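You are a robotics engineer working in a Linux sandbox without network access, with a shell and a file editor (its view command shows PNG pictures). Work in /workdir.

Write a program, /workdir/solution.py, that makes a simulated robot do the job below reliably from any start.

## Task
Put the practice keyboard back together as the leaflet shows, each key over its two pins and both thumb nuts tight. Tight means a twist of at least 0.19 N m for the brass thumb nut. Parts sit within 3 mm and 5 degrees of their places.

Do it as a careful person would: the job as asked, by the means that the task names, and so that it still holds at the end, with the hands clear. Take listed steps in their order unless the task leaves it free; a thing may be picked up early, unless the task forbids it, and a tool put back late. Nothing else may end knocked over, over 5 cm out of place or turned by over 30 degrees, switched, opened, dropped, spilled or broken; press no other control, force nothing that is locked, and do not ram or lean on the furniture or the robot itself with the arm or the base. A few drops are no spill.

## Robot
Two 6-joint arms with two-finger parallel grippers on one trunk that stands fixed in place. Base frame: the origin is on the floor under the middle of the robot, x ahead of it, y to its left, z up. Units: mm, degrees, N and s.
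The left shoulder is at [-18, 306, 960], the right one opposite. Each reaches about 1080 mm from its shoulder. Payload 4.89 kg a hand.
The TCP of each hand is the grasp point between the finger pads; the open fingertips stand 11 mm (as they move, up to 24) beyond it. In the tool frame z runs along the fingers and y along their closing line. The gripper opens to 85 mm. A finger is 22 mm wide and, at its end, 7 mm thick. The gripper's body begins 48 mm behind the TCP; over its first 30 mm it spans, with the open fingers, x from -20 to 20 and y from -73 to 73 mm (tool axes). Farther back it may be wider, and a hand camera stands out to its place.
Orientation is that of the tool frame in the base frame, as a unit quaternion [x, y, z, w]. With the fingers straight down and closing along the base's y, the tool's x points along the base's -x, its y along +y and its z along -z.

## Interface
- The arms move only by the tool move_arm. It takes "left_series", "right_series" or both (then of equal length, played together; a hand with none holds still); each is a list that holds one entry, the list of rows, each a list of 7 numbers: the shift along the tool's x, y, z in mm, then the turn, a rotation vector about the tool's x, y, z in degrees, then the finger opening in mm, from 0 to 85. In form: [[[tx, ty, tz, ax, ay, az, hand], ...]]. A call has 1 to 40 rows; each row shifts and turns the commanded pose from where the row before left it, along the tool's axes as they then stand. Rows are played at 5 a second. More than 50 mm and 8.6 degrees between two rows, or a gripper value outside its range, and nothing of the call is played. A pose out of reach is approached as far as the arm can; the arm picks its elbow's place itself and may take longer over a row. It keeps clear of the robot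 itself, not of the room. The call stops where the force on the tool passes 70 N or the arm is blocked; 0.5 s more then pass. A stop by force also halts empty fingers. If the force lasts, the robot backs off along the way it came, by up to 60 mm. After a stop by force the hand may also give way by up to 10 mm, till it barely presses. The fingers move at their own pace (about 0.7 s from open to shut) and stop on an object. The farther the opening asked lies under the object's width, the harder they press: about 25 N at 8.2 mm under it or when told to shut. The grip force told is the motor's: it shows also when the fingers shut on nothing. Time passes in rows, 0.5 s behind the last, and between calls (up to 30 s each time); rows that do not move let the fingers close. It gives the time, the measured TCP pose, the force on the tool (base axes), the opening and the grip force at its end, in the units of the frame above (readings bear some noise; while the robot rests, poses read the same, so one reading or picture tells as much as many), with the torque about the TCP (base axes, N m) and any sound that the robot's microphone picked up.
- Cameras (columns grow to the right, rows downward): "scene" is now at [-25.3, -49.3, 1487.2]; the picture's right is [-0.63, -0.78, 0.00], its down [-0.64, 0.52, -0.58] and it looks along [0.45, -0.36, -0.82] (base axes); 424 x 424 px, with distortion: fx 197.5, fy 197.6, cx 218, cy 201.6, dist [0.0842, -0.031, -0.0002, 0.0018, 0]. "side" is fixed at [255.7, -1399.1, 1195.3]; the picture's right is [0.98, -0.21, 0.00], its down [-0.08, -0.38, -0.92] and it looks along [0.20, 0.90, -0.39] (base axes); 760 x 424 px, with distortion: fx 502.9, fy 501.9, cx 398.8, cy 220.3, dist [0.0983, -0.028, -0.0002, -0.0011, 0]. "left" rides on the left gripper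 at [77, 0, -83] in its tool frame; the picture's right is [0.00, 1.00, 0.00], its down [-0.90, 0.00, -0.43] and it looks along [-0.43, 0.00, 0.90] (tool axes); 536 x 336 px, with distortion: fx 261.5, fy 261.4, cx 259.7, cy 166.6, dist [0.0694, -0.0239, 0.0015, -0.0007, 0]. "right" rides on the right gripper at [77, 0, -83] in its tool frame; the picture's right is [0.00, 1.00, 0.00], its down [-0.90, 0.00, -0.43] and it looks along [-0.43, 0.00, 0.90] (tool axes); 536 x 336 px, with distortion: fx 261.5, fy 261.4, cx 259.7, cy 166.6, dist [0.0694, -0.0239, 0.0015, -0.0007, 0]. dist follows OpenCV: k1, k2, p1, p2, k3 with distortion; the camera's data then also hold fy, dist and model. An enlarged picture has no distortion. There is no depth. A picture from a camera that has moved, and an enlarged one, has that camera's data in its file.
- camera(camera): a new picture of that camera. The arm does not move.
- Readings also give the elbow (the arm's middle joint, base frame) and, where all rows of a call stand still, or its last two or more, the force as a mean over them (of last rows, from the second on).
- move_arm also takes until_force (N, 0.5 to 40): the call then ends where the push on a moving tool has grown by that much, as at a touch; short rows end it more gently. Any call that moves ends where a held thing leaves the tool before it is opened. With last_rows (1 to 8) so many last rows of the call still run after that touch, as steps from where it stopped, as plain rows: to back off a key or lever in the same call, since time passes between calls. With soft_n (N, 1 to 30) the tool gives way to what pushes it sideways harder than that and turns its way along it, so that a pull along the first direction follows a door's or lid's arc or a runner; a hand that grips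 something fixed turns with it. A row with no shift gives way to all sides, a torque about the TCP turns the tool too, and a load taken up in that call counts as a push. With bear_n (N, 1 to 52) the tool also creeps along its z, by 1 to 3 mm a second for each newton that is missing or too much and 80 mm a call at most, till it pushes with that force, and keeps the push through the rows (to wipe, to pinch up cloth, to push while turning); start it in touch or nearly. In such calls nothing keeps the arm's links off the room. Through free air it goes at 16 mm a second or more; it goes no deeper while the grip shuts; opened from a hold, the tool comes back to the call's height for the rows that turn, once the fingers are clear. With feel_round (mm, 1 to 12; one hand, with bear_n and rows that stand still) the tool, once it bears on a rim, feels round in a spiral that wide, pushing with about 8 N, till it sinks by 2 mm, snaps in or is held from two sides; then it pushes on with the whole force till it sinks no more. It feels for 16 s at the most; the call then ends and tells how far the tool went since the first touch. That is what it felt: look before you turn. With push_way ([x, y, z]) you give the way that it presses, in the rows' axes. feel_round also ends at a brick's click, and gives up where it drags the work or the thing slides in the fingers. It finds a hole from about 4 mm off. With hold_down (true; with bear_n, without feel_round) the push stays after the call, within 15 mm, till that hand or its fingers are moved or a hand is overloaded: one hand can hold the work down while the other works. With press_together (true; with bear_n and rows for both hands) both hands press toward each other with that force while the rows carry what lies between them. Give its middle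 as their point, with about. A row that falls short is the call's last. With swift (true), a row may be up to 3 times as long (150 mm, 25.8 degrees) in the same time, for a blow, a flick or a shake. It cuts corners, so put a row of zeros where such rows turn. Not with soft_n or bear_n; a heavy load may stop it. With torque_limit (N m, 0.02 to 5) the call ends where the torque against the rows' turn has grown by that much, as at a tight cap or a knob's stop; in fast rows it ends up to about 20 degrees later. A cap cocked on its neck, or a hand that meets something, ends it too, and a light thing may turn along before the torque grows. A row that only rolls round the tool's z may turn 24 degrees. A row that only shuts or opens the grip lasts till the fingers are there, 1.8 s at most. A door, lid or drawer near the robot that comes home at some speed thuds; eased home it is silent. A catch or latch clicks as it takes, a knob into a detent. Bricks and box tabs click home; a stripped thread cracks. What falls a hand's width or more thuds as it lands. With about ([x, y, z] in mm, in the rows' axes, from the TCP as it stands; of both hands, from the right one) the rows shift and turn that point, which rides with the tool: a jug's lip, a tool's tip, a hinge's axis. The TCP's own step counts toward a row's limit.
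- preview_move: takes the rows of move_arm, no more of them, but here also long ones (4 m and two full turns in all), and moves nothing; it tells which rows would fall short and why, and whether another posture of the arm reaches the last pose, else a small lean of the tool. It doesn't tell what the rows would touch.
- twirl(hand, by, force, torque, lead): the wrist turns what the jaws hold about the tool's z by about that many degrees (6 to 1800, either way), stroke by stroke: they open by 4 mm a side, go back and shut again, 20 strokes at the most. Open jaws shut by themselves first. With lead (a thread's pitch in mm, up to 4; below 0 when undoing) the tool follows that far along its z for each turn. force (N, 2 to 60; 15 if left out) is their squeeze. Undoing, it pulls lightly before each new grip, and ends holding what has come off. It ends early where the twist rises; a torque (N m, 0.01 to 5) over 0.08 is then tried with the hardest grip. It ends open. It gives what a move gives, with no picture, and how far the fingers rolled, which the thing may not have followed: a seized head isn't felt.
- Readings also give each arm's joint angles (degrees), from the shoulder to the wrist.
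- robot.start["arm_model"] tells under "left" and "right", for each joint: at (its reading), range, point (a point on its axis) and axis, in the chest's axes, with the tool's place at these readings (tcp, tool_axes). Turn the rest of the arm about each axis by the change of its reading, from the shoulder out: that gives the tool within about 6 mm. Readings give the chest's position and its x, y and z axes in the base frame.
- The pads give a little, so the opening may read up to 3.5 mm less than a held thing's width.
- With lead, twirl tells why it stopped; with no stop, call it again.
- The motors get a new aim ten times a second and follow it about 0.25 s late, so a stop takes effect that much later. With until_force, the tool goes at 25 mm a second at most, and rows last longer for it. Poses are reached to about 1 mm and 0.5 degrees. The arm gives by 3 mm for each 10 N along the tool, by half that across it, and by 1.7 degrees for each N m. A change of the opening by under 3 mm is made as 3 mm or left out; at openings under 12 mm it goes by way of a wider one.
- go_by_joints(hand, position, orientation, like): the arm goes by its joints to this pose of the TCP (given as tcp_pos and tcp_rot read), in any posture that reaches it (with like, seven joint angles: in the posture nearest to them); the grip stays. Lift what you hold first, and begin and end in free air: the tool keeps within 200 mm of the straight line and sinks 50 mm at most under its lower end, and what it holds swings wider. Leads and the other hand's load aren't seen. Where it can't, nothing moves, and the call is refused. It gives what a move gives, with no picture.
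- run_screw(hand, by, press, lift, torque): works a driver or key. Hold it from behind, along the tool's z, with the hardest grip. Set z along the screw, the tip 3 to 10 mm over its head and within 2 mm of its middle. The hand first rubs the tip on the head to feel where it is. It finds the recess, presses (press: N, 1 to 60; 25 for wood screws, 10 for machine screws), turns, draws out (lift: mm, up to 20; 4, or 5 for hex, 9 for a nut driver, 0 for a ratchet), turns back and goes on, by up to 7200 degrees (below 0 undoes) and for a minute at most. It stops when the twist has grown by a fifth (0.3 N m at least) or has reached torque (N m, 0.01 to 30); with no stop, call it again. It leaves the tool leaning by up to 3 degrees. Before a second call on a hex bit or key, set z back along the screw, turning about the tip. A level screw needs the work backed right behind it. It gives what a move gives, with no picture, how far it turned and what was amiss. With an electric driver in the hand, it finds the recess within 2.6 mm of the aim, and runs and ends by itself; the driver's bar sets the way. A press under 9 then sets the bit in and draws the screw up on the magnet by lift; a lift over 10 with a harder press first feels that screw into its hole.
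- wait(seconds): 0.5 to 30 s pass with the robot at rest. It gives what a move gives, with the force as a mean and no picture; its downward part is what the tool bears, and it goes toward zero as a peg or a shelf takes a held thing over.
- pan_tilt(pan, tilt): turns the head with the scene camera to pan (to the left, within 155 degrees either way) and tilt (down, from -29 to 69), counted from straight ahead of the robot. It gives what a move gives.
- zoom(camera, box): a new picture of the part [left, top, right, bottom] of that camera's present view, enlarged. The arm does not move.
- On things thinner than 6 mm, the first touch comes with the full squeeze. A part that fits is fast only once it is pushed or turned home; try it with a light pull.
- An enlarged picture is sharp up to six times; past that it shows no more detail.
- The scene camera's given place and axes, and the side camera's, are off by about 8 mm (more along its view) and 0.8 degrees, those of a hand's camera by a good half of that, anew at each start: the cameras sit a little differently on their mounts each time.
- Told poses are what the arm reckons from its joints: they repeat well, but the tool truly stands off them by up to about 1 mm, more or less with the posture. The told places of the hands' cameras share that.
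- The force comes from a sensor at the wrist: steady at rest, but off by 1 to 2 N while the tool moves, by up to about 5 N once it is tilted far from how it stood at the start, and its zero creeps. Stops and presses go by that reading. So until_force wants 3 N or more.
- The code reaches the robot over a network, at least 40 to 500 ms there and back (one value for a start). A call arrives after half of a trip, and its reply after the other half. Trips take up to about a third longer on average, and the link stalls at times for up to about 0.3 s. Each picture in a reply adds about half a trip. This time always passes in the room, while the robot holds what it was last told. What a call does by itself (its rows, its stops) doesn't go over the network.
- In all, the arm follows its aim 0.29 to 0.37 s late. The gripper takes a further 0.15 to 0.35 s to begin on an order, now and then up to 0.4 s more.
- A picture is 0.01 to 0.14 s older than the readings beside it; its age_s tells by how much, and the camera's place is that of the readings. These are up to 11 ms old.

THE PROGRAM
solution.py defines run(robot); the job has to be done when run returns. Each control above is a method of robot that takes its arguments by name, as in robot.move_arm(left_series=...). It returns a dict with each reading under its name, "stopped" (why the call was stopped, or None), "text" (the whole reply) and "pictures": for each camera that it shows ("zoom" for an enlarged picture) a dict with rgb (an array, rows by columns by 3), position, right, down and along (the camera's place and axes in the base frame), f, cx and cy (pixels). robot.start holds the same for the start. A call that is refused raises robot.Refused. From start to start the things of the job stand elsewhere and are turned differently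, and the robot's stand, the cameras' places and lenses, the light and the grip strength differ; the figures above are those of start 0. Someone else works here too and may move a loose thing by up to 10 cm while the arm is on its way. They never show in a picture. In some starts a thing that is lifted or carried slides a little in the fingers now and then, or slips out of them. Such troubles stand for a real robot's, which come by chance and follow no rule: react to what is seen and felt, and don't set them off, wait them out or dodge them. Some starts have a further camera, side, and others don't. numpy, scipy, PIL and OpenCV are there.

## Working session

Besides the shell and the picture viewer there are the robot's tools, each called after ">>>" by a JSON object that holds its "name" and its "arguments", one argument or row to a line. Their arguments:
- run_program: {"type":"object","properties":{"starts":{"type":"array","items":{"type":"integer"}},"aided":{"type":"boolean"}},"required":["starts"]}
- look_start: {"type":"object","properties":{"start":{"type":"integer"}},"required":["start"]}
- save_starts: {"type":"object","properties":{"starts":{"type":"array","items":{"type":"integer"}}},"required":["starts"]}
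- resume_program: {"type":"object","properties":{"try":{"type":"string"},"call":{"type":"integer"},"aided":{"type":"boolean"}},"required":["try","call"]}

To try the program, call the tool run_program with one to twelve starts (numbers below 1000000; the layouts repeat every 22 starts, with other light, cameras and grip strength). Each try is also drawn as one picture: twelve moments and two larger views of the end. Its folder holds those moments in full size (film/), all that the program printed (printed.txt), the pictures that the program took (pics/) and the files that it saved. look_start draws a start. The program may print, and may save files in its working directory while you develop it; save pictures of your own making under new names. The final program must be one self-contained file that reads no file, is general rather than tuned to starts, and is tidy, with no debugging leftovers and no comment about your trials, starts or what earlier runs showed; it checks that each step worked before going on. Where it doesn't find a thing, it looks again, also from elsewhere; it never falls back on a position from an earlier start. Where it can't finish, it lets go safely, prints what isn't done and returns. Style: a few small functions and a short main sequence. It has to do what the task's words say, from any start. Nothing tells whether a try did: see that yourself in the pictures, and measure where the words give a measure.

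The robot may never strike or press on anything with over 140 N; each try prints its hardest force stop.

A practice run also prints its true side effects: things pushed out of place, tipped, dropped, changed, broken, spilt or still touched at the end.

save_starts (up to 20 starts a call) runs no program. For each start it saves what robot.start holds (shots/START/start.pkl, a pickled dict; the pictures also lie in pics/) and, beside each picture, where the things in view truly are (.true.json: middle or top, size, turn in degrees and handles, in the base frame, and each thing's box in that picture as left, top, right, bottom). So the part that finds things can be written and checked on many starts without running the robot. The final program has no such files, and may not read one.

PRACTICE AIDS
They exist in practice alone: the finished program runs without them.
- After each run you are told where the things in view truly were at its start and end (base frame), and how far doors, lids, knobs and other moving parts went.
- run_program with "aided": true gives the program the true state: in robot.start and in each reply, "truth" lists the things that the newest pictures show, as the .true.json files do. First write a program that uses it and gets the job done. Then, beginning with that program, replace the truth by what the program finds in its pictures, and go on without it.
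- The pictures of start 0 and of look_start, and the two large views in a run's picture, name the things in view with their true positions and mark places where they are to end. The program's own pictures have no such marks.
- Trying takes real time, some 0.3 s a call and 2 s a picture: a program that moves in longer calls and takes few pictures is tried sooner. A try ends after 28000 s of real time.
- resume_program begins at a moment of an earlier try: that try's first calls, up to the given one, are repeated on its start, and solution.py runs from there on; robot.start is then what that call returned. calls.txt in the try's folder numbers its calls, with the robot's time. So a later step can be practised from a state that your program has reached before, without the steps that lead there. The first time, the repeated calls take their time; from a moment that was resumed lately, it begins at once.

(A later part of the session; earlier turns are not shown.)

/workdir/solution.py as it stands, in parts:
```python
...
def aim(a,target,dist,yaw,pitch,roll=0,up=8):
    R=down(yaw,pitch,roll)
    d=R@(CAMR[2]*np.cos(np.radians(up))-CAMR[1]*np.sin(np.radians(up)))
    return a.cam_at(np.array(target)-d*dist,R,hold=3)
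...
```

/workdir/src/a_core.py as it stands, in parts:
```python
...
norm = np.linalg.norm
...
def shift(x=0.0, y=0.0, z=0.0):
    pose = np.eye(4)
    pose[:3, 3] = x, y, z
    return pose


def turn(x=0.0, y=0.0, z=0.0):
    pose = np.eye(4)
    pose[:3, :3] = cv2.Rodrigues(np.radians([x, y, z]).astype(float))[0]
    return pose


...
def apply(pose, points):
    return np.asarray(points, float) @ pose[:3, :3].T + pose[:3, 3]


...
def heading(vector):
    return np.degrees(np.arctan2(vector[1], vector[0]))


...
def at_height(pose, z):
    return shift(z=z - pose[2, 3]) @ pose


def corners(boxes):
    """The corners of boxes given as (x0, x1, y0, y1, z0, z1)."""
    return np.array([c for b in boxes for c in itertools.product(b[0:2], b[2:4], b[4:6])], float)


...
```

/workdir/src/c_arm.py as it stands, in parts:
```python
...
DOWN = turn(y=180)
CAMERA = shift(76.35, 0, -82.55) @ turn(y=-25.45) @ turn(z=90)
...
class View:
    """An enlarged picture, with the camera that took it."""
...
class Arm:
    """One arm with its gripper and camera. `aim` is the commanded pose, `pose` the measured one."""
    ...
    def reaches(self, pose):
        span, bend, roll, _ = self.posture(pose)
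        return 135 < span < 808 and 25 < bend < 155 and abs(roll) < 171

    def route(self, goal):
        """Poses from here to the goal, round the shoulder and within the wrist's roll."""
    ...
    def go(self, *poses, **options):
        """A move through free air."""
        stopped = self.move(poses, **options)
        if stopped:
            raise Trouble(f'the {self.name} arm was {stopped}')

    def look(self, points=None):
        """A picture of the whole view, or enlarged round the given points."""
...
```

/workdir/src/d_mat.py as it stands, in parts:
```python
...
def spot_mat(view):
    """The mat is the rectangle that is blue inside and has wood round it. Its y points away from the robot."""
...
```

View /workdir/view/m.png

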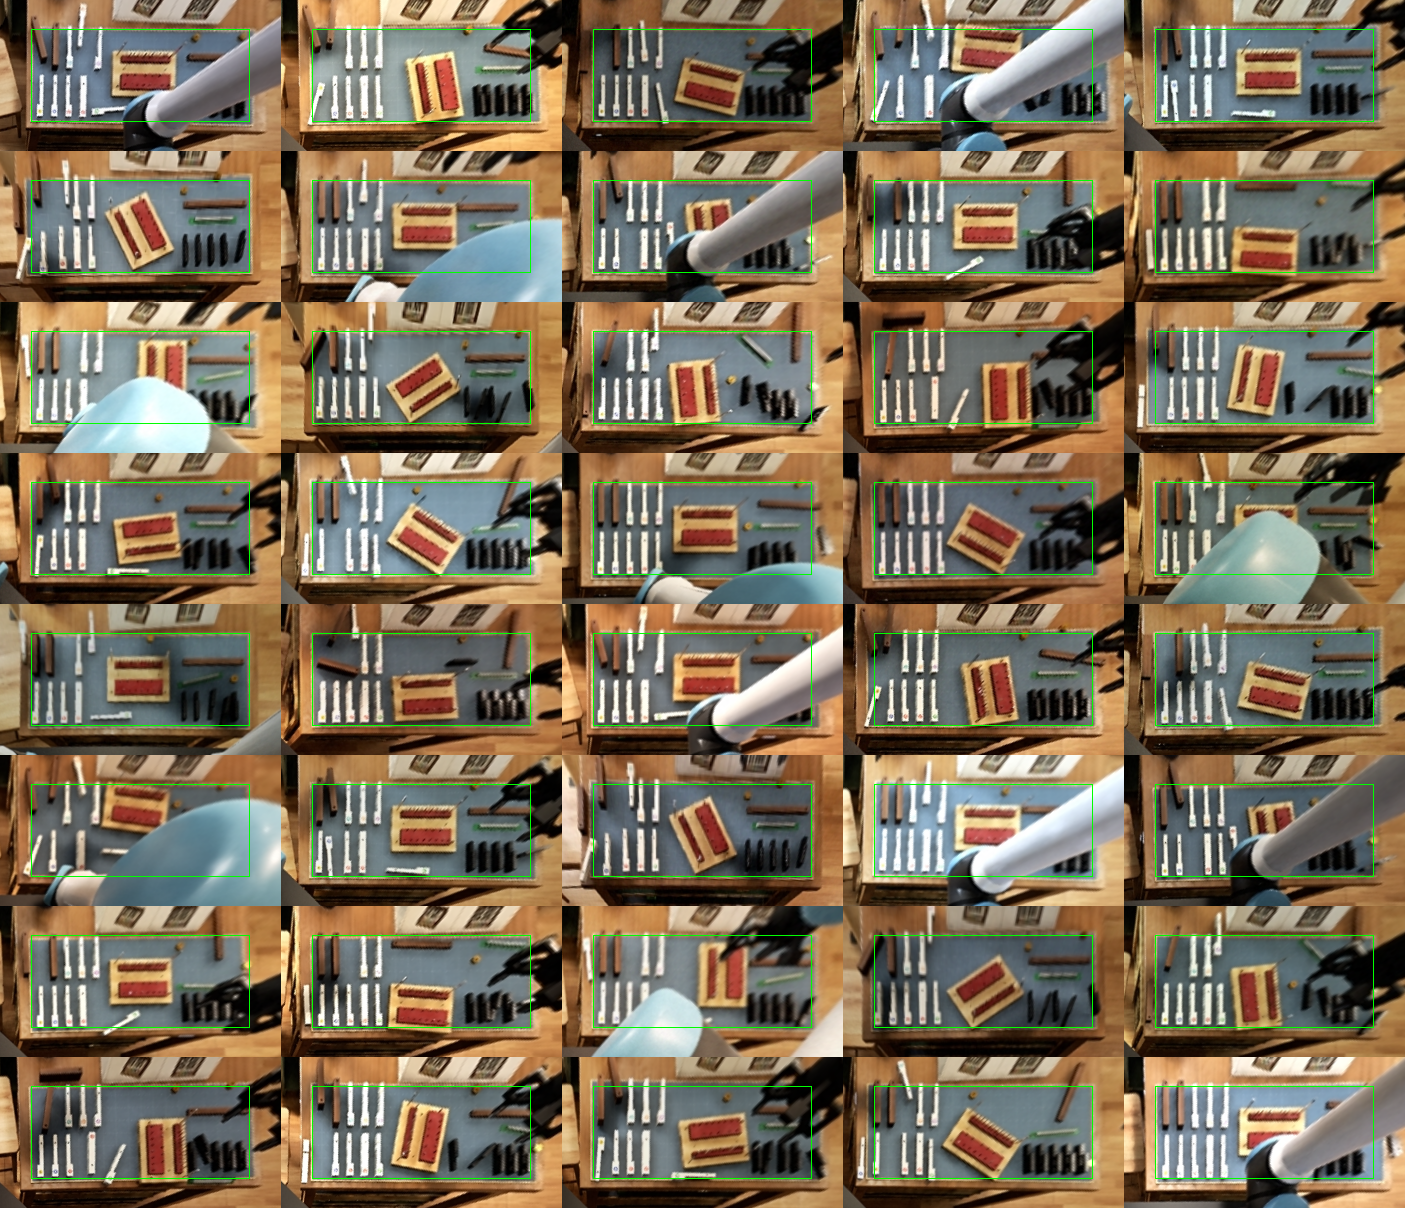

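```bash
cd /workdir; cat > src/x_collect.py <<'E'
import pickle, json
def eye_pose(target, far, yaw, pitch=0.0, roll=0.0, aside=0.0):
    """The tool's pose in which its camera sees the target clear of the fingers."""
    pose = turn(z=yaw) @ DOWN @ turn(y=pitch) @ turn(x=roll)
    seen = apply(pose @ CAMERA, [aside, -0.18 * far, far])
    return shift(*(target - seen)) @ pose

def run(robot):
    arms = [Arm(robot, n) for n in ('right', 'left')]
    mat = spot_mat(View(robot.start['pictures']['scene']))
    out = []
    def park(a):
        a.go(at_height(a.aim, max(a.aim[2, 3], 1080)))
        a.go(*a.route(shift(330, a.side * 640, 1100) @ turn(z=a.side * 30) @ DOWN))
    def shot(a, tag, pts=None):
        before = a.pose.copy(); v = a.look(pts); v.rgb = v.rgb.astype(np.uint8)
        out.append(dict(v.__dict__, tag=tag, arm=a.name, before=before))
    for a in arms: park(a)
    fr = [t for t in robot.start['truth'] if t['name'] == 'key frame'][0]
    F = shift(*fr['centre'][:2], 762) @ turn(z=fr['yaw'])
    spots = [apply(mat, [u, v, 0]) for k, u in enumerate((400, 200, 0, -200, -400)) for v in (-100, 140)[::1 - 2 * (k % 2)]]
    yaw = heading(mat[:3, 1])
    for a in arms:
        o = arms[a is arms[0]]
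        for s in spots:
            if norm(s - a.base) + 125 * a.side < norm(s - o.base) + 125 * o.side:
                c = [p for p in (eye_pose(s, 330, yaw + d, t) for t in (0, -10, 10, -20, -30, 20) for d in (0, -25, 25, -50, 50)) if a.reaches(p)]
                if not c: print('no view', s); continue
                a.go(*a.route(c[0]), rest=2); shot(a, 'survey')
        h = heading(F[:3, 3] - a.base)
        for y, p, r, s in [(-75, 0, 0, 0), (0, -25, 0, -110), (0, 22, 0, 0), (0, 0, 20, 110), (0, 0, -20, -110), (75, 0, 0, 0)]:
            c = [q for q in (eye_pose(F[:3, 3] + [0, 0, 20], 290, h + y, p - k, r, s) for k in (0, 10, 20)) if a.reaches(q)]
            if c:
                a.go(*a.route(c[0]), rest=2); shot(a, 'cal', apply(F, corners([(-122, 122, -88, 88, 0, 26)])))
        park(a)
    pickle.dump(dict(views=out, mat=mat, truth=robot.start['truth'], start={k: v for k, v in robot.start.items()}), open('survey.pkl', 'wb'))
E
cat src/a_core.py src/c_arm.py src/d_mat.py src/x_collect.py > solution.py
```

```text
(no output)
```

>>> {"name": "run_program", "arguments": {
  "starts": [0,1,2,3,4,5,6,7,8,9,10],
  "aided": true
}}

```text
start 0: the program ran to its end; ended at 78 s after 42 calls; force stops 0; side effects: none; picture: runs/008_start0/film.png
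truly, at the start (base frame, mm): key frame middle [479.0, -527.0, 798.0], turned -90.0 degrees; red dot key middle [386.0, -235.0, 769.0], turned -90.0 degrees; black key middle [374.0, -707.0, 775.0], turned -90.0 degrees; orange dot key middle [661.0, -280.0, 769.0], turned 85.0 degrees; black key middle [374.0, -755.0, 775.0], turned -90.0 degrees; yellow dot key middle [387.0, -123.0, 769.0], turned -90.0 degrees; green dot key middle [333.0, -406.0, 769.0], turned -175.0 degrees; black key middle [374.0, -803.0, 775.0], turned -90.0 degrees; teal dot key middle [576.0, -236.0, 769.0], turned -90.0 degrees; black key middle [374.0, -851.0, 775.0], turned -90.0 degrees; blue dot key middle [386.0, -179.0, 769.0], turned -90.0 degrees; black key middle [374.0, -899.0, 775.0], turned -90.0 degrees; purple dot key middle [576.0, -348.0, 769.0], turned -90.0 degrees; wide red dot key middle [386.0, -291.0, 769.0], turned -90.0 degrees; contact strip middle [482.0, -876.0, 764.0], turned 100.0 degrees; cheek block middle [576.0, -180.0, 776.0], turned -90.0 degrees
truly, at the end (base frame, mm): key frame middle [479.0, -527.0, 798.0], turned -90.0 degrees; red dot key middle [386.0, -235.0, 769.0], turned -90.0 degrees; black key middle [374.0, -707.0, 775.0], turned -90.0 degrees; orange dot key middle [661.0, -280.0, 769.0], turned 85.0 degrees; black key middle [374.0, -755.0, 775.0], turned -90.0 degrees; yellow dot key middle [387.0, -123.0, 769.0], turned -90.0 degrees; green dot key middle [333.0, -406.0, 769.0], turned -175.0 degrees; black key middle [374.0, -803.0, 775.0], turned -90.0 degrees; teal dot key middle [576.0, -236.0, 769.0], turned -90.0 degrees; black key middle [374.0, -851.0, 775.0], turned -90.0 degrees; blue dot key middle [386.0, -179.0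, 769.0], turned -90.0 degrees; black key middle [374.0, -899.0, 775.0], turned -90.0 degrees; purple dot key middle [576.0, -348.0, 769.0], turned -90.0 degrees; wide red dot key middle [386.0, -291.0, 769.0], turned -90.0 degrees; contact strip middle [482.0, -876.0, 764.0], turned 100.0 degrees; cheek block middle [576.0, -180.0, 776.0], turned -90.0 degrees

start 1: the program ran to its end; ended at 93 s after 52 calls; force stops 0; side effects: none; picture: runs/008_start1/film.png
truly, at the start (base frame, mm): key frame middle [677.0, -75.0, 798.0], turned 54.0 degrees; red dot key middle [423.0, 129.0, 769.0], turned -45.0 degrees; black key middle [758.0, -225.0, 775.0], turned -42.0 degrees; orange dot key middle [597.0, 223.0, 769.0], turned -45.0 degrees; black key middle [783.0, -247.0, 775.0], turned -45.0 degrees; yellow dot key middle [317.0, 200.0, 769.0], turned 119.0 degrees; green dot key middle [502.0, 49.0, 769.0], turned -45.0 degrees; black key middle [817.0, -281.0, 775.0], turned -45.0 degrees; teal dot key middle [557.0, 263.0, 769.0], turned -45.0 degrees; black key middle [850.0, -315.0, 775.0], turned -45.0 degrees; blue dot key middle [383.0, 168.0, 769.0], turned -45.0 degrees; black key middle [884.0, -349.0, 775.0], turned -45.0 degrees; purple dot key middle [636.0, 184.0, 769.0], turned -45.0 degrees; wide red dot key middle [462.0, 89.0, 769.0], turned -45.0 degrees; contact strip middle [912.0, -205.0, 764.0], turned -45.0 degrees; cheek block middle [570.0, 369.0, 776.0], turned 128.0 degrees
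truly, at the end (base frame, mm): key frame middle [677.0, -75.0, 798.0], turned 54.0 degrees; red dot key middle [423.0, 129.0, 769.0], turned -45.0 degrees; black key middle [758.0, -225.0, 775.0], turned -42.0 degrees; orange dot key middle [597.0, 223.0, 769.0], turned -45.0 degrees; black key middle [783.0, -247.0, 775.0], turned -45.0 degrees; yellow dot key middle [317.0, 200.0, 769.0], turned 119.0 degrees; green dot key middle [502.0, 49.0, 769.0], turned -45.0 degrees; black key middle [817.0, -281.0, 775.0], turned -45.0 degrees; teal dot key middle [557.0, 263.0, 769.0], turned -45.0 degrees; black key middle [850.0, -315.0, 775.0], turned -45.0 degrees; blue dot key middle [383.0, 168.0, 769.0], turned -45.0 degrees; black key middle [884.0, -349.0, 775.0], turned -45.0 degrees; purple dot key middle [636.0, 184.0, 769.0], turned -45.0 degrees; wide red dot key middle [462.0, 89.0, 769.0], turned -45.0 degrees; contact strip middle [912.0, -205.0, 764.0], turned -45.0 degrees; cheek block middle [570.0, 369.0, 776.0], turned 128.0 degrees

start 2: the program ran to its end; ended at 84 s after 52 calls; force stops 0; side effects: none; picture: runs/008_start2/film.png
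truly, at the start (base frame, mm): key frame middle [672.0, -135.0, 798.0], turned -58.0 degrees; red dot key middle [423.0, 58.0, 769.0], turned -45.0 degrees; black key middle [749.0, -284.0, 775.0], turned -45.0 degrees; orange dot key middle [612.0, 176.0, 769.0], turned -41.0 degrees; black key middle [783.0, -318.0, 775.0], turned -45.0 degrees; yellow dot key middle [344.0, 137.0, 769.0], turned -45.0 degrees; green dot key middle [491.0, -50.0, 769.0], turned -35.0 degrees; black key middle [817.0, -352.0, 775.0], turned -45.0 degrees; teal dot key middle [557.0, 192.0, 769.0], turned -45.0 degrees; black key middle [850.0, -386.0, 775.0], turned -45.0 degrees; blue dot key middle [383.0, 98.0, 769.0], turned -45.0 degrees; black key middle [884.0, -420.0, 775.0], turned -45.0 degrees; purple dot key middle [636.0, 113.0, 769.0], turned -45.0 degrees; wide red dot key middle [462.0, 18.0, 769.0], turned -45.0 degrees; contact strip middle [912.0, -276.0, 764.0], turned -45.0 degrees; cheek block middle [518.0, 232.0, 776.0], turned -45.0 degrees
truly, at the end (base frame, mm): key frame middle [672.0, -135.0, 798.0], turned -58.0 degrees; red dot key middle [423.0, 58.0, 769.0], turned -45.0 degrees; black key middle [749.0, -284.0, 775.0], turned -45.0 degrees; orange dot key middle [612.0, 176.0, 769.0], turned -41.0 degrees; black key middle [783.0, -318.0, 775.0], turned -45.0 degrees; yellow dot key middle [344.0, 137.0, 769.0], turned -45.0 degrees; green dot key middle [491.0, -50.0, 769.0], turned -35.0 degrees; black key middle [817.0, -352.0, 775.0], turned -45.0 degrees; teal dot key middle [557.0, 192.0, 769.0], turned -45.0 degrees; black key middle [850.0, -386.0, 775.0], turned -45.0 degrees; blue dot key middle [383.0, 98.0, 769.0], turned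 -45.0 degrees; black key middle [884.0, -420.0, 775.0], turned -45.0 degrees; purple dot key middle [636.0, 113.0, 769.0], turned -45.0 degrees; wide red dot key middle [462.0, 18.0, 769.0], turned -45.0 degrees; contact strip middle [912.0, -276.0, 764.0], turned -45.0 degrees; cheek block middle [518.0, 232.0, 776.0], turned -45.0 degrees

start 3: the program ran to its end; ended at 76 s after 42 calls; force stops 0; side effects: none; picture: runs/008_start3/film.png
truly, at the start (base frame, mm): key frame middle [512.0, -629.0, 798.0], turned -97.0 degrees; red dot key middle [283.0, -626.0, 769.0], turned 16.0 degrees; black key middle [340.0, -780.0, 775.0], turned -68.0 degrees; orange dot key middle [638.0, -407.0, 768.0], turned 98.0 degrees; black key middle [365.0, -852.0, 775.0], turned -101.0 degrees; yellow dot key middle [326.0, -222.0, 769.0], turned -108.0 degrees; green dot key middle [345.0, -579.0, 769.0], turned -3.0 degrees; black key middle [329.0, -926.0, 775.0], turned -90.0 degrees; teal dot key middle [530.0, -358.0, 769.0], turned -90.0 degrees; black key middle [329.0, -974.0, 775.0], turned -90.0 degrees; blue dot key middle [340.0, -302.0, 769.0], turned -90.0 degrees; black key middle [329.0, -1022.0, 775.0], turned -90.0 degrees; purple dot key middle [530.0, -470.0, 769.0], turned -90.0 degrees; wide red dot key middle [340.0, -414.0, 769.0], turned -90.0 degrees; contact strip middle [453.0, -974.0, 764.0], turned -82.0 degrees; cheek block middle [618.0, -303.0, 776.0], turned -96.0 degrees
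truly, at the end (base frame, mm): key frame middle [512.0, -629.0, 798.0], turned -97.0 degrees; red dot key middle [283.0, -626.0, 769.0], turned 16.0 degrees; black key middle [340.0, -780.0, 775.0], turned -68.0 degrees; orange dot key middle [638.0, -407.0, 768.0], turned 98.0 degrees; black key middle [365.0, -852.0, 775.0], turned -101.0 degrees; yellow dot key middle [326.0, -222.0, 769.0], turned -108.0 degrees; green dot key middle [345.0, -579.0, 769.0], turned -3.0 degrees; black key middle [329.0, -926.0, 775.0], turned -90.0 degrees; teal dot key middle [530.0, -358.0, 769.0], turned -90.0 degrees; black key middle [329.0, -974.0, 775.0], turned -90.0 degrees; blue dot key middle [340.0, -302.0, 769.0], turned -90.0 degrees; black key middle [329.0, -1022.0, 775.0], turned -90.0 degrees; purple dot key middle [530.0, -470.0, 769.0], turned -90.0 degrees; wide red dot key middle [340.0, -414.0, 769.0], turned -90.0 degrees; contact strip middle [453.0, -974.0, 764.0], turned -82.0 degrees; cheek block middle [618.0, -303.0, 776.0], turned -96.0 degrees

start 4: the program ran to its end; ended at 86 s after 52 calls; force stops 0; side effects: none; picture: runs/008_start4/film.png
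truly, at the start (base frame, mm): key frame middle [659.0, 16.0, 798.0], turned -45.0 degrees; red dot key middle [388.0, 159.0, 769.0], turned -45.0 degrees; black key middle [712.0, -185.0, 775.0], turned -45.0 degrees; orange dot key middle [563.0, 252.0, 769.0], turned -45.0 degrees; black key middle [746.0, -219.0, 775.0], turned -45.0 degrees; yellow dot key middle [309.0, 238.0, 769.0], turned -45.0 degrees; green dot key middle [504.0, -53.0, 769.0], turned 41.0 degrees; black key middle [779.0, -253.0, 775.0], turned -45.0 degrees; teal dot key middle [523.0, 292.0, 769.0], turned -45.0 degrees; black key middle [813.0, -287.0, 775.0], turned -45.0 degrees; blue dot key middle [324.0, 194.0, 769.0], turned 139.0 degrees; black key middle [892.0, -335.0, 775.0], turned -117.0 degrees; purple dot key middle [602.0, 213.0, 769.0], turned -45.0 degrees; wide red dot key middle [427.0, 119.0, 769.0], turned -45.0 degrees; contact strip middle [875.0, -178.0, 764.0], turned -45.0 degrees; cheek block middle [504.0, 366.0, 776.0], turned 141.0 degrees
truly, at the end (base frame, mm): key frame middle [659.0, 16.0, 798.0], turned -45.0 degrees; red dot key middle [388.0, 159.0, 769.0], turned -45.0 degrees; black key middle [712.0, -185.0, 775.0], turned -45.0 degrees; orange dot key middle [563.0, 252.0, 769.0], turned -45.0 degrees; black key middle [746.0, -219.0, 775.0], turned -45.0 degrees; yellow dot key middle [309.0, 238.0, 769.0], turned -45.0 degrees; green dot key middle [504.0, -53.0, 769.0], turned 41.0 degrees; black key middle [779.0, -253.0, 775.0], turned -45.0 degrees; teal dot key middle [523.0, 292.0, 769.0], turned -45.0 degrees; black key middle [813.0, -287.0, 775.0], turned -45.0 degrees; blue dot key middle [324.0, 194.0, 769.0], turned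 139.0 degrees; black key middle [892.0, -335.0, 775.0], turned -117.0 degrees; purple dot key middle [602.0, 213.0, 769.0], turned -45.0 degrees; wide red dot key middle [427.0, 119.0, 769.0], turned -45.0 degrees; contact strip middle [875.0, -178.0, 764.0], turned -45.0 degrees; cheek block middle [504.0, 366.0, 776.0], turned 141.0 degrees

start 5: the program ran to its end; ended at 86 s after 52 calls; force stops 0; side effects: none; picture: runs/008_start5/film.png
truly, at the start (base frame, mm): key frame middle [601.0, -105.0, 798.0], turned 25.0 degrees; red dot key middle [540.0, 192.0, 769.0], turned -90.0 degrees; black key middle [529.0, -280.0, 775.0], turned -90.0 degrees; orange dot key middle [730.0, 136.0, 769.0], turned -90.0 degrees; black key middle [529.0, -328.0, 775.0], turned -90.0 degrees; yellow dot key middle [502.0, 336.0, 769.0], turned 76.0 degrees; green dot key middle [540.0, 80.0, 769.0], turned -90.0 degrees; black key middle [529.0, -376.0, 775.0], turned -90.0 degrees; teal dot key middle [787.0, 175.0, 769.0], turned 91.0 degrees; black key middle [529.0, -424.0, 775.0], turned -90.0 degrees; blue dot key middle [522.0, 267.0, 769.0], turned -90.0 degrees; black key middle [542.0, -487.0, 775.0], turned -101.0 degrees; purple dot key middle [730.0, 80.0, 769.0], turned -90.0 degrees; wide red dot key middle [540.0, 136.0, 769.0], turned -90.0 degrees; contact strip middle [650.0, -390.0, 764.0], turned -90.0 degrees; cheek block middle [790.0, 286.0, 776.0], turned 92.0 degrees
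truly, at the end (base frame, mm): key frame middle [601.0, -105.0, 798.0], turned 25.0 degrees; red dot key middle [540.0, 192.0, 769.0], turned -90.0 degrees; black key middle [529.0, -280.0, 775.0], turned -90.0 degrees; orange dot key middle [730.0, 136.0, 769.0], turned -90.0 degrees; black key middle [529.0, -328.0, 775.0], turned -90.0 degrees; yellow dot key middle [502.0, 336.0, 769.0], turned 76.0 degrees; green dot key middle [540.0, 80.0, 769.0], turned -90.0 degrees; black key middle [529.0, -376.0, 775.0], turned -90.0 degrees; teal dot key middle [787.0, 175.0, 769.0], turned 91.0 degrees; black key middle [529.0, -424.0, 775.0], turned -90.0 degrees; blue dot key middle [522.0, 267.0, 769.0], turned -90.0 degrees; black key middle [542.0, -487.0, 775.0], turned -101.0 degrees; purple dot key middle [730.0, 80.0, 769.0], turned -90.0 degrees; wide red dot key middle [540.0, 136.0, 769.0], turned -90.0 degrees; contact strip middle [650.0, -390.0, 764.0], turned -90.0 degrees; cheek block middle [790.0, 286.0, 776.0], turned 92.0 degrees

start 6: the program ran to its end; ended at 82 s after 42 calls; force stops 0; side effects: none; picture: runs/008_start6/film.png
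truly, at the start (base frame, mm): key frame middle [483.0, -600.0, 798.0], turned -90.0 degrees; red dot key middle [390.0, -308.0, 769.0], turned -90.0 degrees; black key middle [379.0, -780.0, 775.0], turned -90.0 degrees; orange dot key middle [653.0, -362.0, 769.0], turned -91.0 degrees; black key middle [399.0, -824.0, 775.0], turned -106.0 degrees; yellow dot key middle [390.0, -196.0, 769.0], turned -90.0 degrees; green dot key middle [390.0, -420.0, 769.0], turned -90.0 degrees; black key middle [379.0, -876.0, 775.0], turned -90.0 degrees; teal dot key middle [580.0, -308.0, 769.0], turned -90.0 degrees; black key middle [379.0, -924.0, 775.0], turned -90.0 degrees; blue dot key middle [390.0, -252.0, 769.0], turned -90.0 degrees; black key middle [379.0, -972.0, 775.0], turned -90.0 degrees; purple dot key middle [580.0, -420.0, 769.0], turned -90.0 degrees; wide red dot key middle [390.0, -364.0, 769.0], turned -90.0 degrees; contact strip middle [498.0, -881.0, 764.0], turned -84.0 degrees; cheek block middle [580.0, -252.0, 776.0], turned -90.0 degrees
truly, at the end (base frame, mm): key frame middle [483.0, -600.0, 798.0], turned -90.0 degrees; red dot key middle [390.0, -308.0, 769.0], turned -90.0 degrees; black key middle [379.0, -780.0, 775.0], turned -90.0 degrees; orange dot key middle [653.0, -362.0, 769.0], turned -91.0 degrees; black key middle [399.0, -824.0, 775.0], turned -106.0 degrees; yellow dot key middle [390.0, -196.0, 769.0], turned -90.0 degrees; green dot key middle [390.0, -420.0, 769.0], turned -90.0 degrees; black key middle [379.0, -876.0, 775.0], turned -90.0 degrees; teal dot key middle [580.0, -308.0, 769.0], turned -90.0 degrees; black key middle [379.0, -924.0, 775.0], turned -90.0 degrees; blue dot key middle [390.0, -252.0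, 769.0], turned -90.0 degrees; black key middle [379.0, -972.0, 775.0], turned -90.0 degrees; purple dot key middle [580.0, -420.0, 769.0], turned -90.0 degrees; wide red dot key middle [390.0, -364.0, 769.0], turned -90.0 degrees; contact strip middle [498.0, -881.0, 764.0], turned -84.0 degrees; cheek block middle [580.0, -252.0, 776.0], turned -90.0 degrees

start 7: the program ran to its end; ended at 72 s after 42 calls; force stops 0; side effects: none; picture: runs/008_start7/film.png
truly, at the start (base frame, mm): key frame middle [411.0, -629.0, 798.0], turned 7.0 degrees; red dot key middle [366.0, -467.0, 769.0], turned 92.0 degrees; black key middle [329.0, -780.0, 775.0], turned -90.0 degrees; orange dot key middle [530.0, -364.0, 769.0], turned -90.0 degrees; black key middle [329.0, -828.0, 775.0], turned -90.0 degrees; yellow dot key middle [340.0, -196.0, 769.0], turned -90.0 degrees; green dot key middle [340.0, -420.0, 769.0], turned -90.0 degrees; black key middle [329.0, -876.0, 775.0], turned -90.0 degrees; teal dot key middle [530.0, -308.0, 769.0], turned -90.0 degrees; black key middle [329.0, -924.0, 775.0], turned -90.0 degrees; blue dot key middle [340.0, -252.0, 769.0], turned -90.0 degrees; black key middle [290.0, -1021.0, 775.0], turned 22.0 degrees; purple dot key middle [530.0, -420.0, 769.0], turned -90.0 degrees; wide red dot key middle [340.0, -364.0, 769.0], turned -90.0 degrees; contact strip middle [450.0, -890.0, 764.0], turned -90.0 degrees; cheek block middle [613.0, -247.0, 776.0], turned 101.0 degrees
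truly, at the end (base frame, mm): key frame middle [411.0, -629.0, 798.0], turned 7.0 degrees; red dot key middle [366.0, -467.0, 769.0], turned 92.0 degrees; black key middle [329.0, -780.0, 775.0], turned -90.0 degrees; orange dot key middle [530.0, -364.0, 769.0], turned -90.0 degrees; black key middle [329.0, -828.0, 775.0], turned -90.0 degrees; yellow dot key middle [340.0, -196.0, 769.0], turned -90.0 degrees; green dot key middle [340.0, -420.0, 769.0], turned -90.0 degrees; black key middle [329.0, -876.0, 775.0], turned -90.0 degrees; teal dot key middle [530.0, -308.0, 769.0], turned -90.0 degrees; black key middle [329.0, -924.0, 775.0], turned -90.0 degrees; blue dot key middle [340.0, -252.0, 769.0], turned -90.0 degrees; black key middle [290.0, -1021.0, 775.0], turned 22.0 degrees; purple dot key middle [530.0, -420.0, 769.0], turned -90.0 degrees; wide red dot key middle [340.0, -364.0, 769.0], turned -90.0 degrees; contact strip middle [450.0, -890.0, 764.0], turned -90.0 degrees; cheek block middle [613.0, -247.0, 776.0], turned 101.0 degrees

start 8: the program ran to its end; ended at 85 s after 52 calls; force stops 0; side effects: none; picture: runs/008_start8/film.png
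truly, at the start (base frame, mm): key frame middle [692.0, -88.0, 798.0], turned -45.0 degrees; red dot key middle [421.0, 54.0, 769.0], turned -45.0 degrees; black key middle [745.0, -289.0, 775.0], turned -45.0 degrees; orange dot key middle [595.0, 148.0, 769.0], turned -45.0 degrees; black key middle [779.0, -323.0, 775.0], turned -45.0 degrees; yellow dot key middle [342.0, 134.0, 769.0], turned -45.0 degrees; green dot key middle [516.0, -141.0, 769.0], turned 72.0 degrees; black key middle [813.0, -357.0, 775.0], turned -45.0 degrees; teal dot key middle [555.0, 188.0, 769.0], turned -45.0 degrees; black key middle [846.0, -391.0, 775.0], turned -45.0 degrees; blue dot key middle [381.0, 94.0, 769.0], turned -45.0 degrees; black key middle [880.0, -425.0, 775.0], turned -45.0 degrees; purple dot key middle [634.0, 108.0, 769.0], turned -45.0 degrees; wide red dot key middle [460.0, 14.0, 769.0], turned -45.0 degrees; contact strip middle [853.0, -277.0, 764.0], turned 133.0 degrees; cheek block middle [516.0, 228.0, 776.0], turned -45.0 degrees
truly, at the end (base frame, mm): key frame middle [692.0, -88.0, 798.0], turned -45.0 degrees; red dot key middle [421.0, 54.0, 769.0], turned -45.0 degrees; black key middle [745.0, -289.0, 775.0], turned -45.0 degrees; orange dot key middle [595.0, 148.0, 769.0], turned -45.0 degrees; black key middle [779.0, -323.0, 775.0], turned -45.0 degrees; yellow dot key middle [342.0, 134.0, 769.0], turned -45.0 degrees; green dot key middle [516.0, -141.0, 769.0], turned 72.0 degrees; black key middle [813.0, -357.0, 775.0], turned -45.0 degrees; teal dot key middle [555.0, 188.0, 769.0], turned -45.0 degrees; black key middle [846.0, -391.0, 775.0], turned -45.0 degrees; blue dot key middle [381.0, 94.0, 769.0], turned -45.0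 degrees; black key middle [880.0, -425.0, 775.0], turned -45.0 degrees; purple dot key middle [634.0, 108.0, 769.0], turned -45.0 degrees; wide red dot key middle [460.0, 14.0, 769.0], turned -45.0 degrees; contact strip middle [853.0, -277.0, 764.0], turned 133.0 degrees; cheek block middle [516.0, 228.0, 776.0], turned -45.0 degrees

start 9: the program ran to its end; ended at 81 s after 52 calls; force stops 0; side effects: none; picture: runs/008_start9/film.png
truly, at the start (base frame, mm): key frame middle [680.0, -147.0, 798.0], turned -50.0 degrees; red dot key middle [494.0, 58.0, 769.0], turned -45.0 degrees; black key middle [819.0, -284.0, 775.0], turned -45.0 degrees; orange dot key middle [668.0, 153.0, 769.0], turned -45.0 degrees; black key middle [853.0, -318.0, 775.0], turned -45.0 degrees; yellow dot key middle [414.0, 137.0, 769.0], turned -45.0 degrees; green dot key middle [573.0, -21.0, 769.0], turned -45.0 degrees; black key middle [884.0, -343.0, 775.0], turned 123.0 degrees; teal dot key middle [384.0, 181.0, 760.0], turned 46.0 degrees; black key middle [921.0, -386.0, 775.0], turned -45.0 degrees; blue dot key middle [454.0, 98.0, 769.0], turned -45.0 degrees; black key middle [996.0, -427.0, 775.0], turned -120.0 degrees; purple dot key middle [707.0, 113.0, 769.0], turned -45.0 degrees; wide red dot key middle [533.0, 18.0, 769.0], turned -45.0 degrees; contact strip middle [1104.0, -208.0, 764.0], turned -50.0 degrees; cheek block middle [588.0, 232.0, 776.0], turned -45.0 degrees
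truly, at the end (base frame, mm): key frame middle [680.0, -147.0, 798.0], turned -50.0 degrees; red dot key middle [494.0, 58.0, 769.0], turned -45.0 degrees; black key middle [819.0, -284.0, 775.0], turned -45.0 degrees; orange dot key middle [668.0, 153.0, 769.0], turned -45.0 degrees; black key middle [853.0, -318.0, 775.0], turned -45.0 degrees; yellow dot key middle [414.0, 137.0, 769.0], turned -45.0 degrees; green dot key middle [573.0, -21.0, 769.0], turned -45.0 degrees; black key middle [884.0, -343.0, 775.0], turned 123.0 degrees; teal dot key middle [384.0, 181.0, 760.0], turned 46.0 degrees; black key middle [921.0, -386.0, 775.0], turned -45.0 degrees; blue dot key middle [454.0, 98.0, 769.0], turned -45.0 degrees; black key middle [996.0, -427.0, 775.0], turned -120.0 degrees; purple dot key middle [707.0, 113.0, 769.0], turned -45.0 degrees; wide red dot key middle [533.0, 18.0, 769.0], turned -45.0 degrees; contact strip middle [1104.0, -208.0, 764.0], turned -50.0 degrees; cheek block middle [588.0, 232.0, 776.0], turned -45.0 degrees

start 10: the program ran to its end; ended at 74 s after 42 calls; force stops 0; side effects: none; picture: runs/008_start10/film.png
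truly, at the start (base frame, mm): key frame middle [453.0, -666.0, 798.0], turned 0.0 degrees; red dot key middle [340.0, -308.0, 769.0], turned -90.0 degrees; black key middle [329.0, -780.0, 775.0], turned -90.0 degrees; orange dot key middle [530.0, -364.0, 769.0], turned -90.0 degrees; black key middle [329.0, -828.0, 775.0], turned -90.0 degrees; yellow dot key middle [340.0, -196.0, 769.0], turned -90.0 degrees; green dot key middle [253.0, -546.0, 769.0], turned -164.0 degrees; black key middle [329.0, -876.0, 775.0], turned -90.0 degrees; teal dot key middle [516.0, -142.0, 760.0], turned 96.0 degrees; black key middle [329.0, -924.0, 775.0], turned -90.0 degrees; blue dot key middle [340.0, -252.0, 769.0], turned -90.0 degrees; black key middle [315.0, -981.0, 775.0], turned 69.0 degrees; purple dot key middle [530.0, -420.0, 769.0], turned -90.0 degrees; wide red dot key middle [340.0, -364.0, 769.0], turned -90.0 degrees; contact strip middle [447.0, -903.0, 764.0], turned 102.0 degrees; cheek block middle [530.0, -252.0, 776.0], turned -90.0 degrees
truly, at the end (base frame, mm): key frame middle [453.0, -666.0, 798.0], turned 0.0 degrees; red dot key middle [340.0, -308.0, 769.0], turned -90.0 degrees; black key middle [329.0, -780.0, 775.0], turned -90.0 degrees; orange dot key middle [530.0, -364.0, 769.0], turned -90.0 degrees; black key middle [329.0, -828.0, 775.0], turned -90.0 degrees; yellow dot key middle [340.0, -196.0, 769.0], turned -90.0 degrees; green dot key middle [253.0, -546.0, 769.0], turned -164.0 degrees; black key middle [329.0, -876.0, 775.0], turned -90.0 degrees; teal dot key middle [516.0, -142.0, 760.0], turned 96.0 degrees; black key middle [329.0, -924.0, 775.0], turned -90.0 degrees; blue dot key middle [340.0, -252.0,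 769.0], turned -90.0 degrees; black key middle [315.0, -981.0, 775.0], turned 69.0 degrees; purple dot key middle [530.0, -420.0, 769.0], turned -90.0 degrees; wide red dot key middle [340.0, -364.0, 769.0], turned -90.0 degrees; contact strip middle [447.0, -903.0, 764.0], turned 102.0 degrees; cheek block middle [530.0, -252.0, 776.0], turned -90.0 degrees
```

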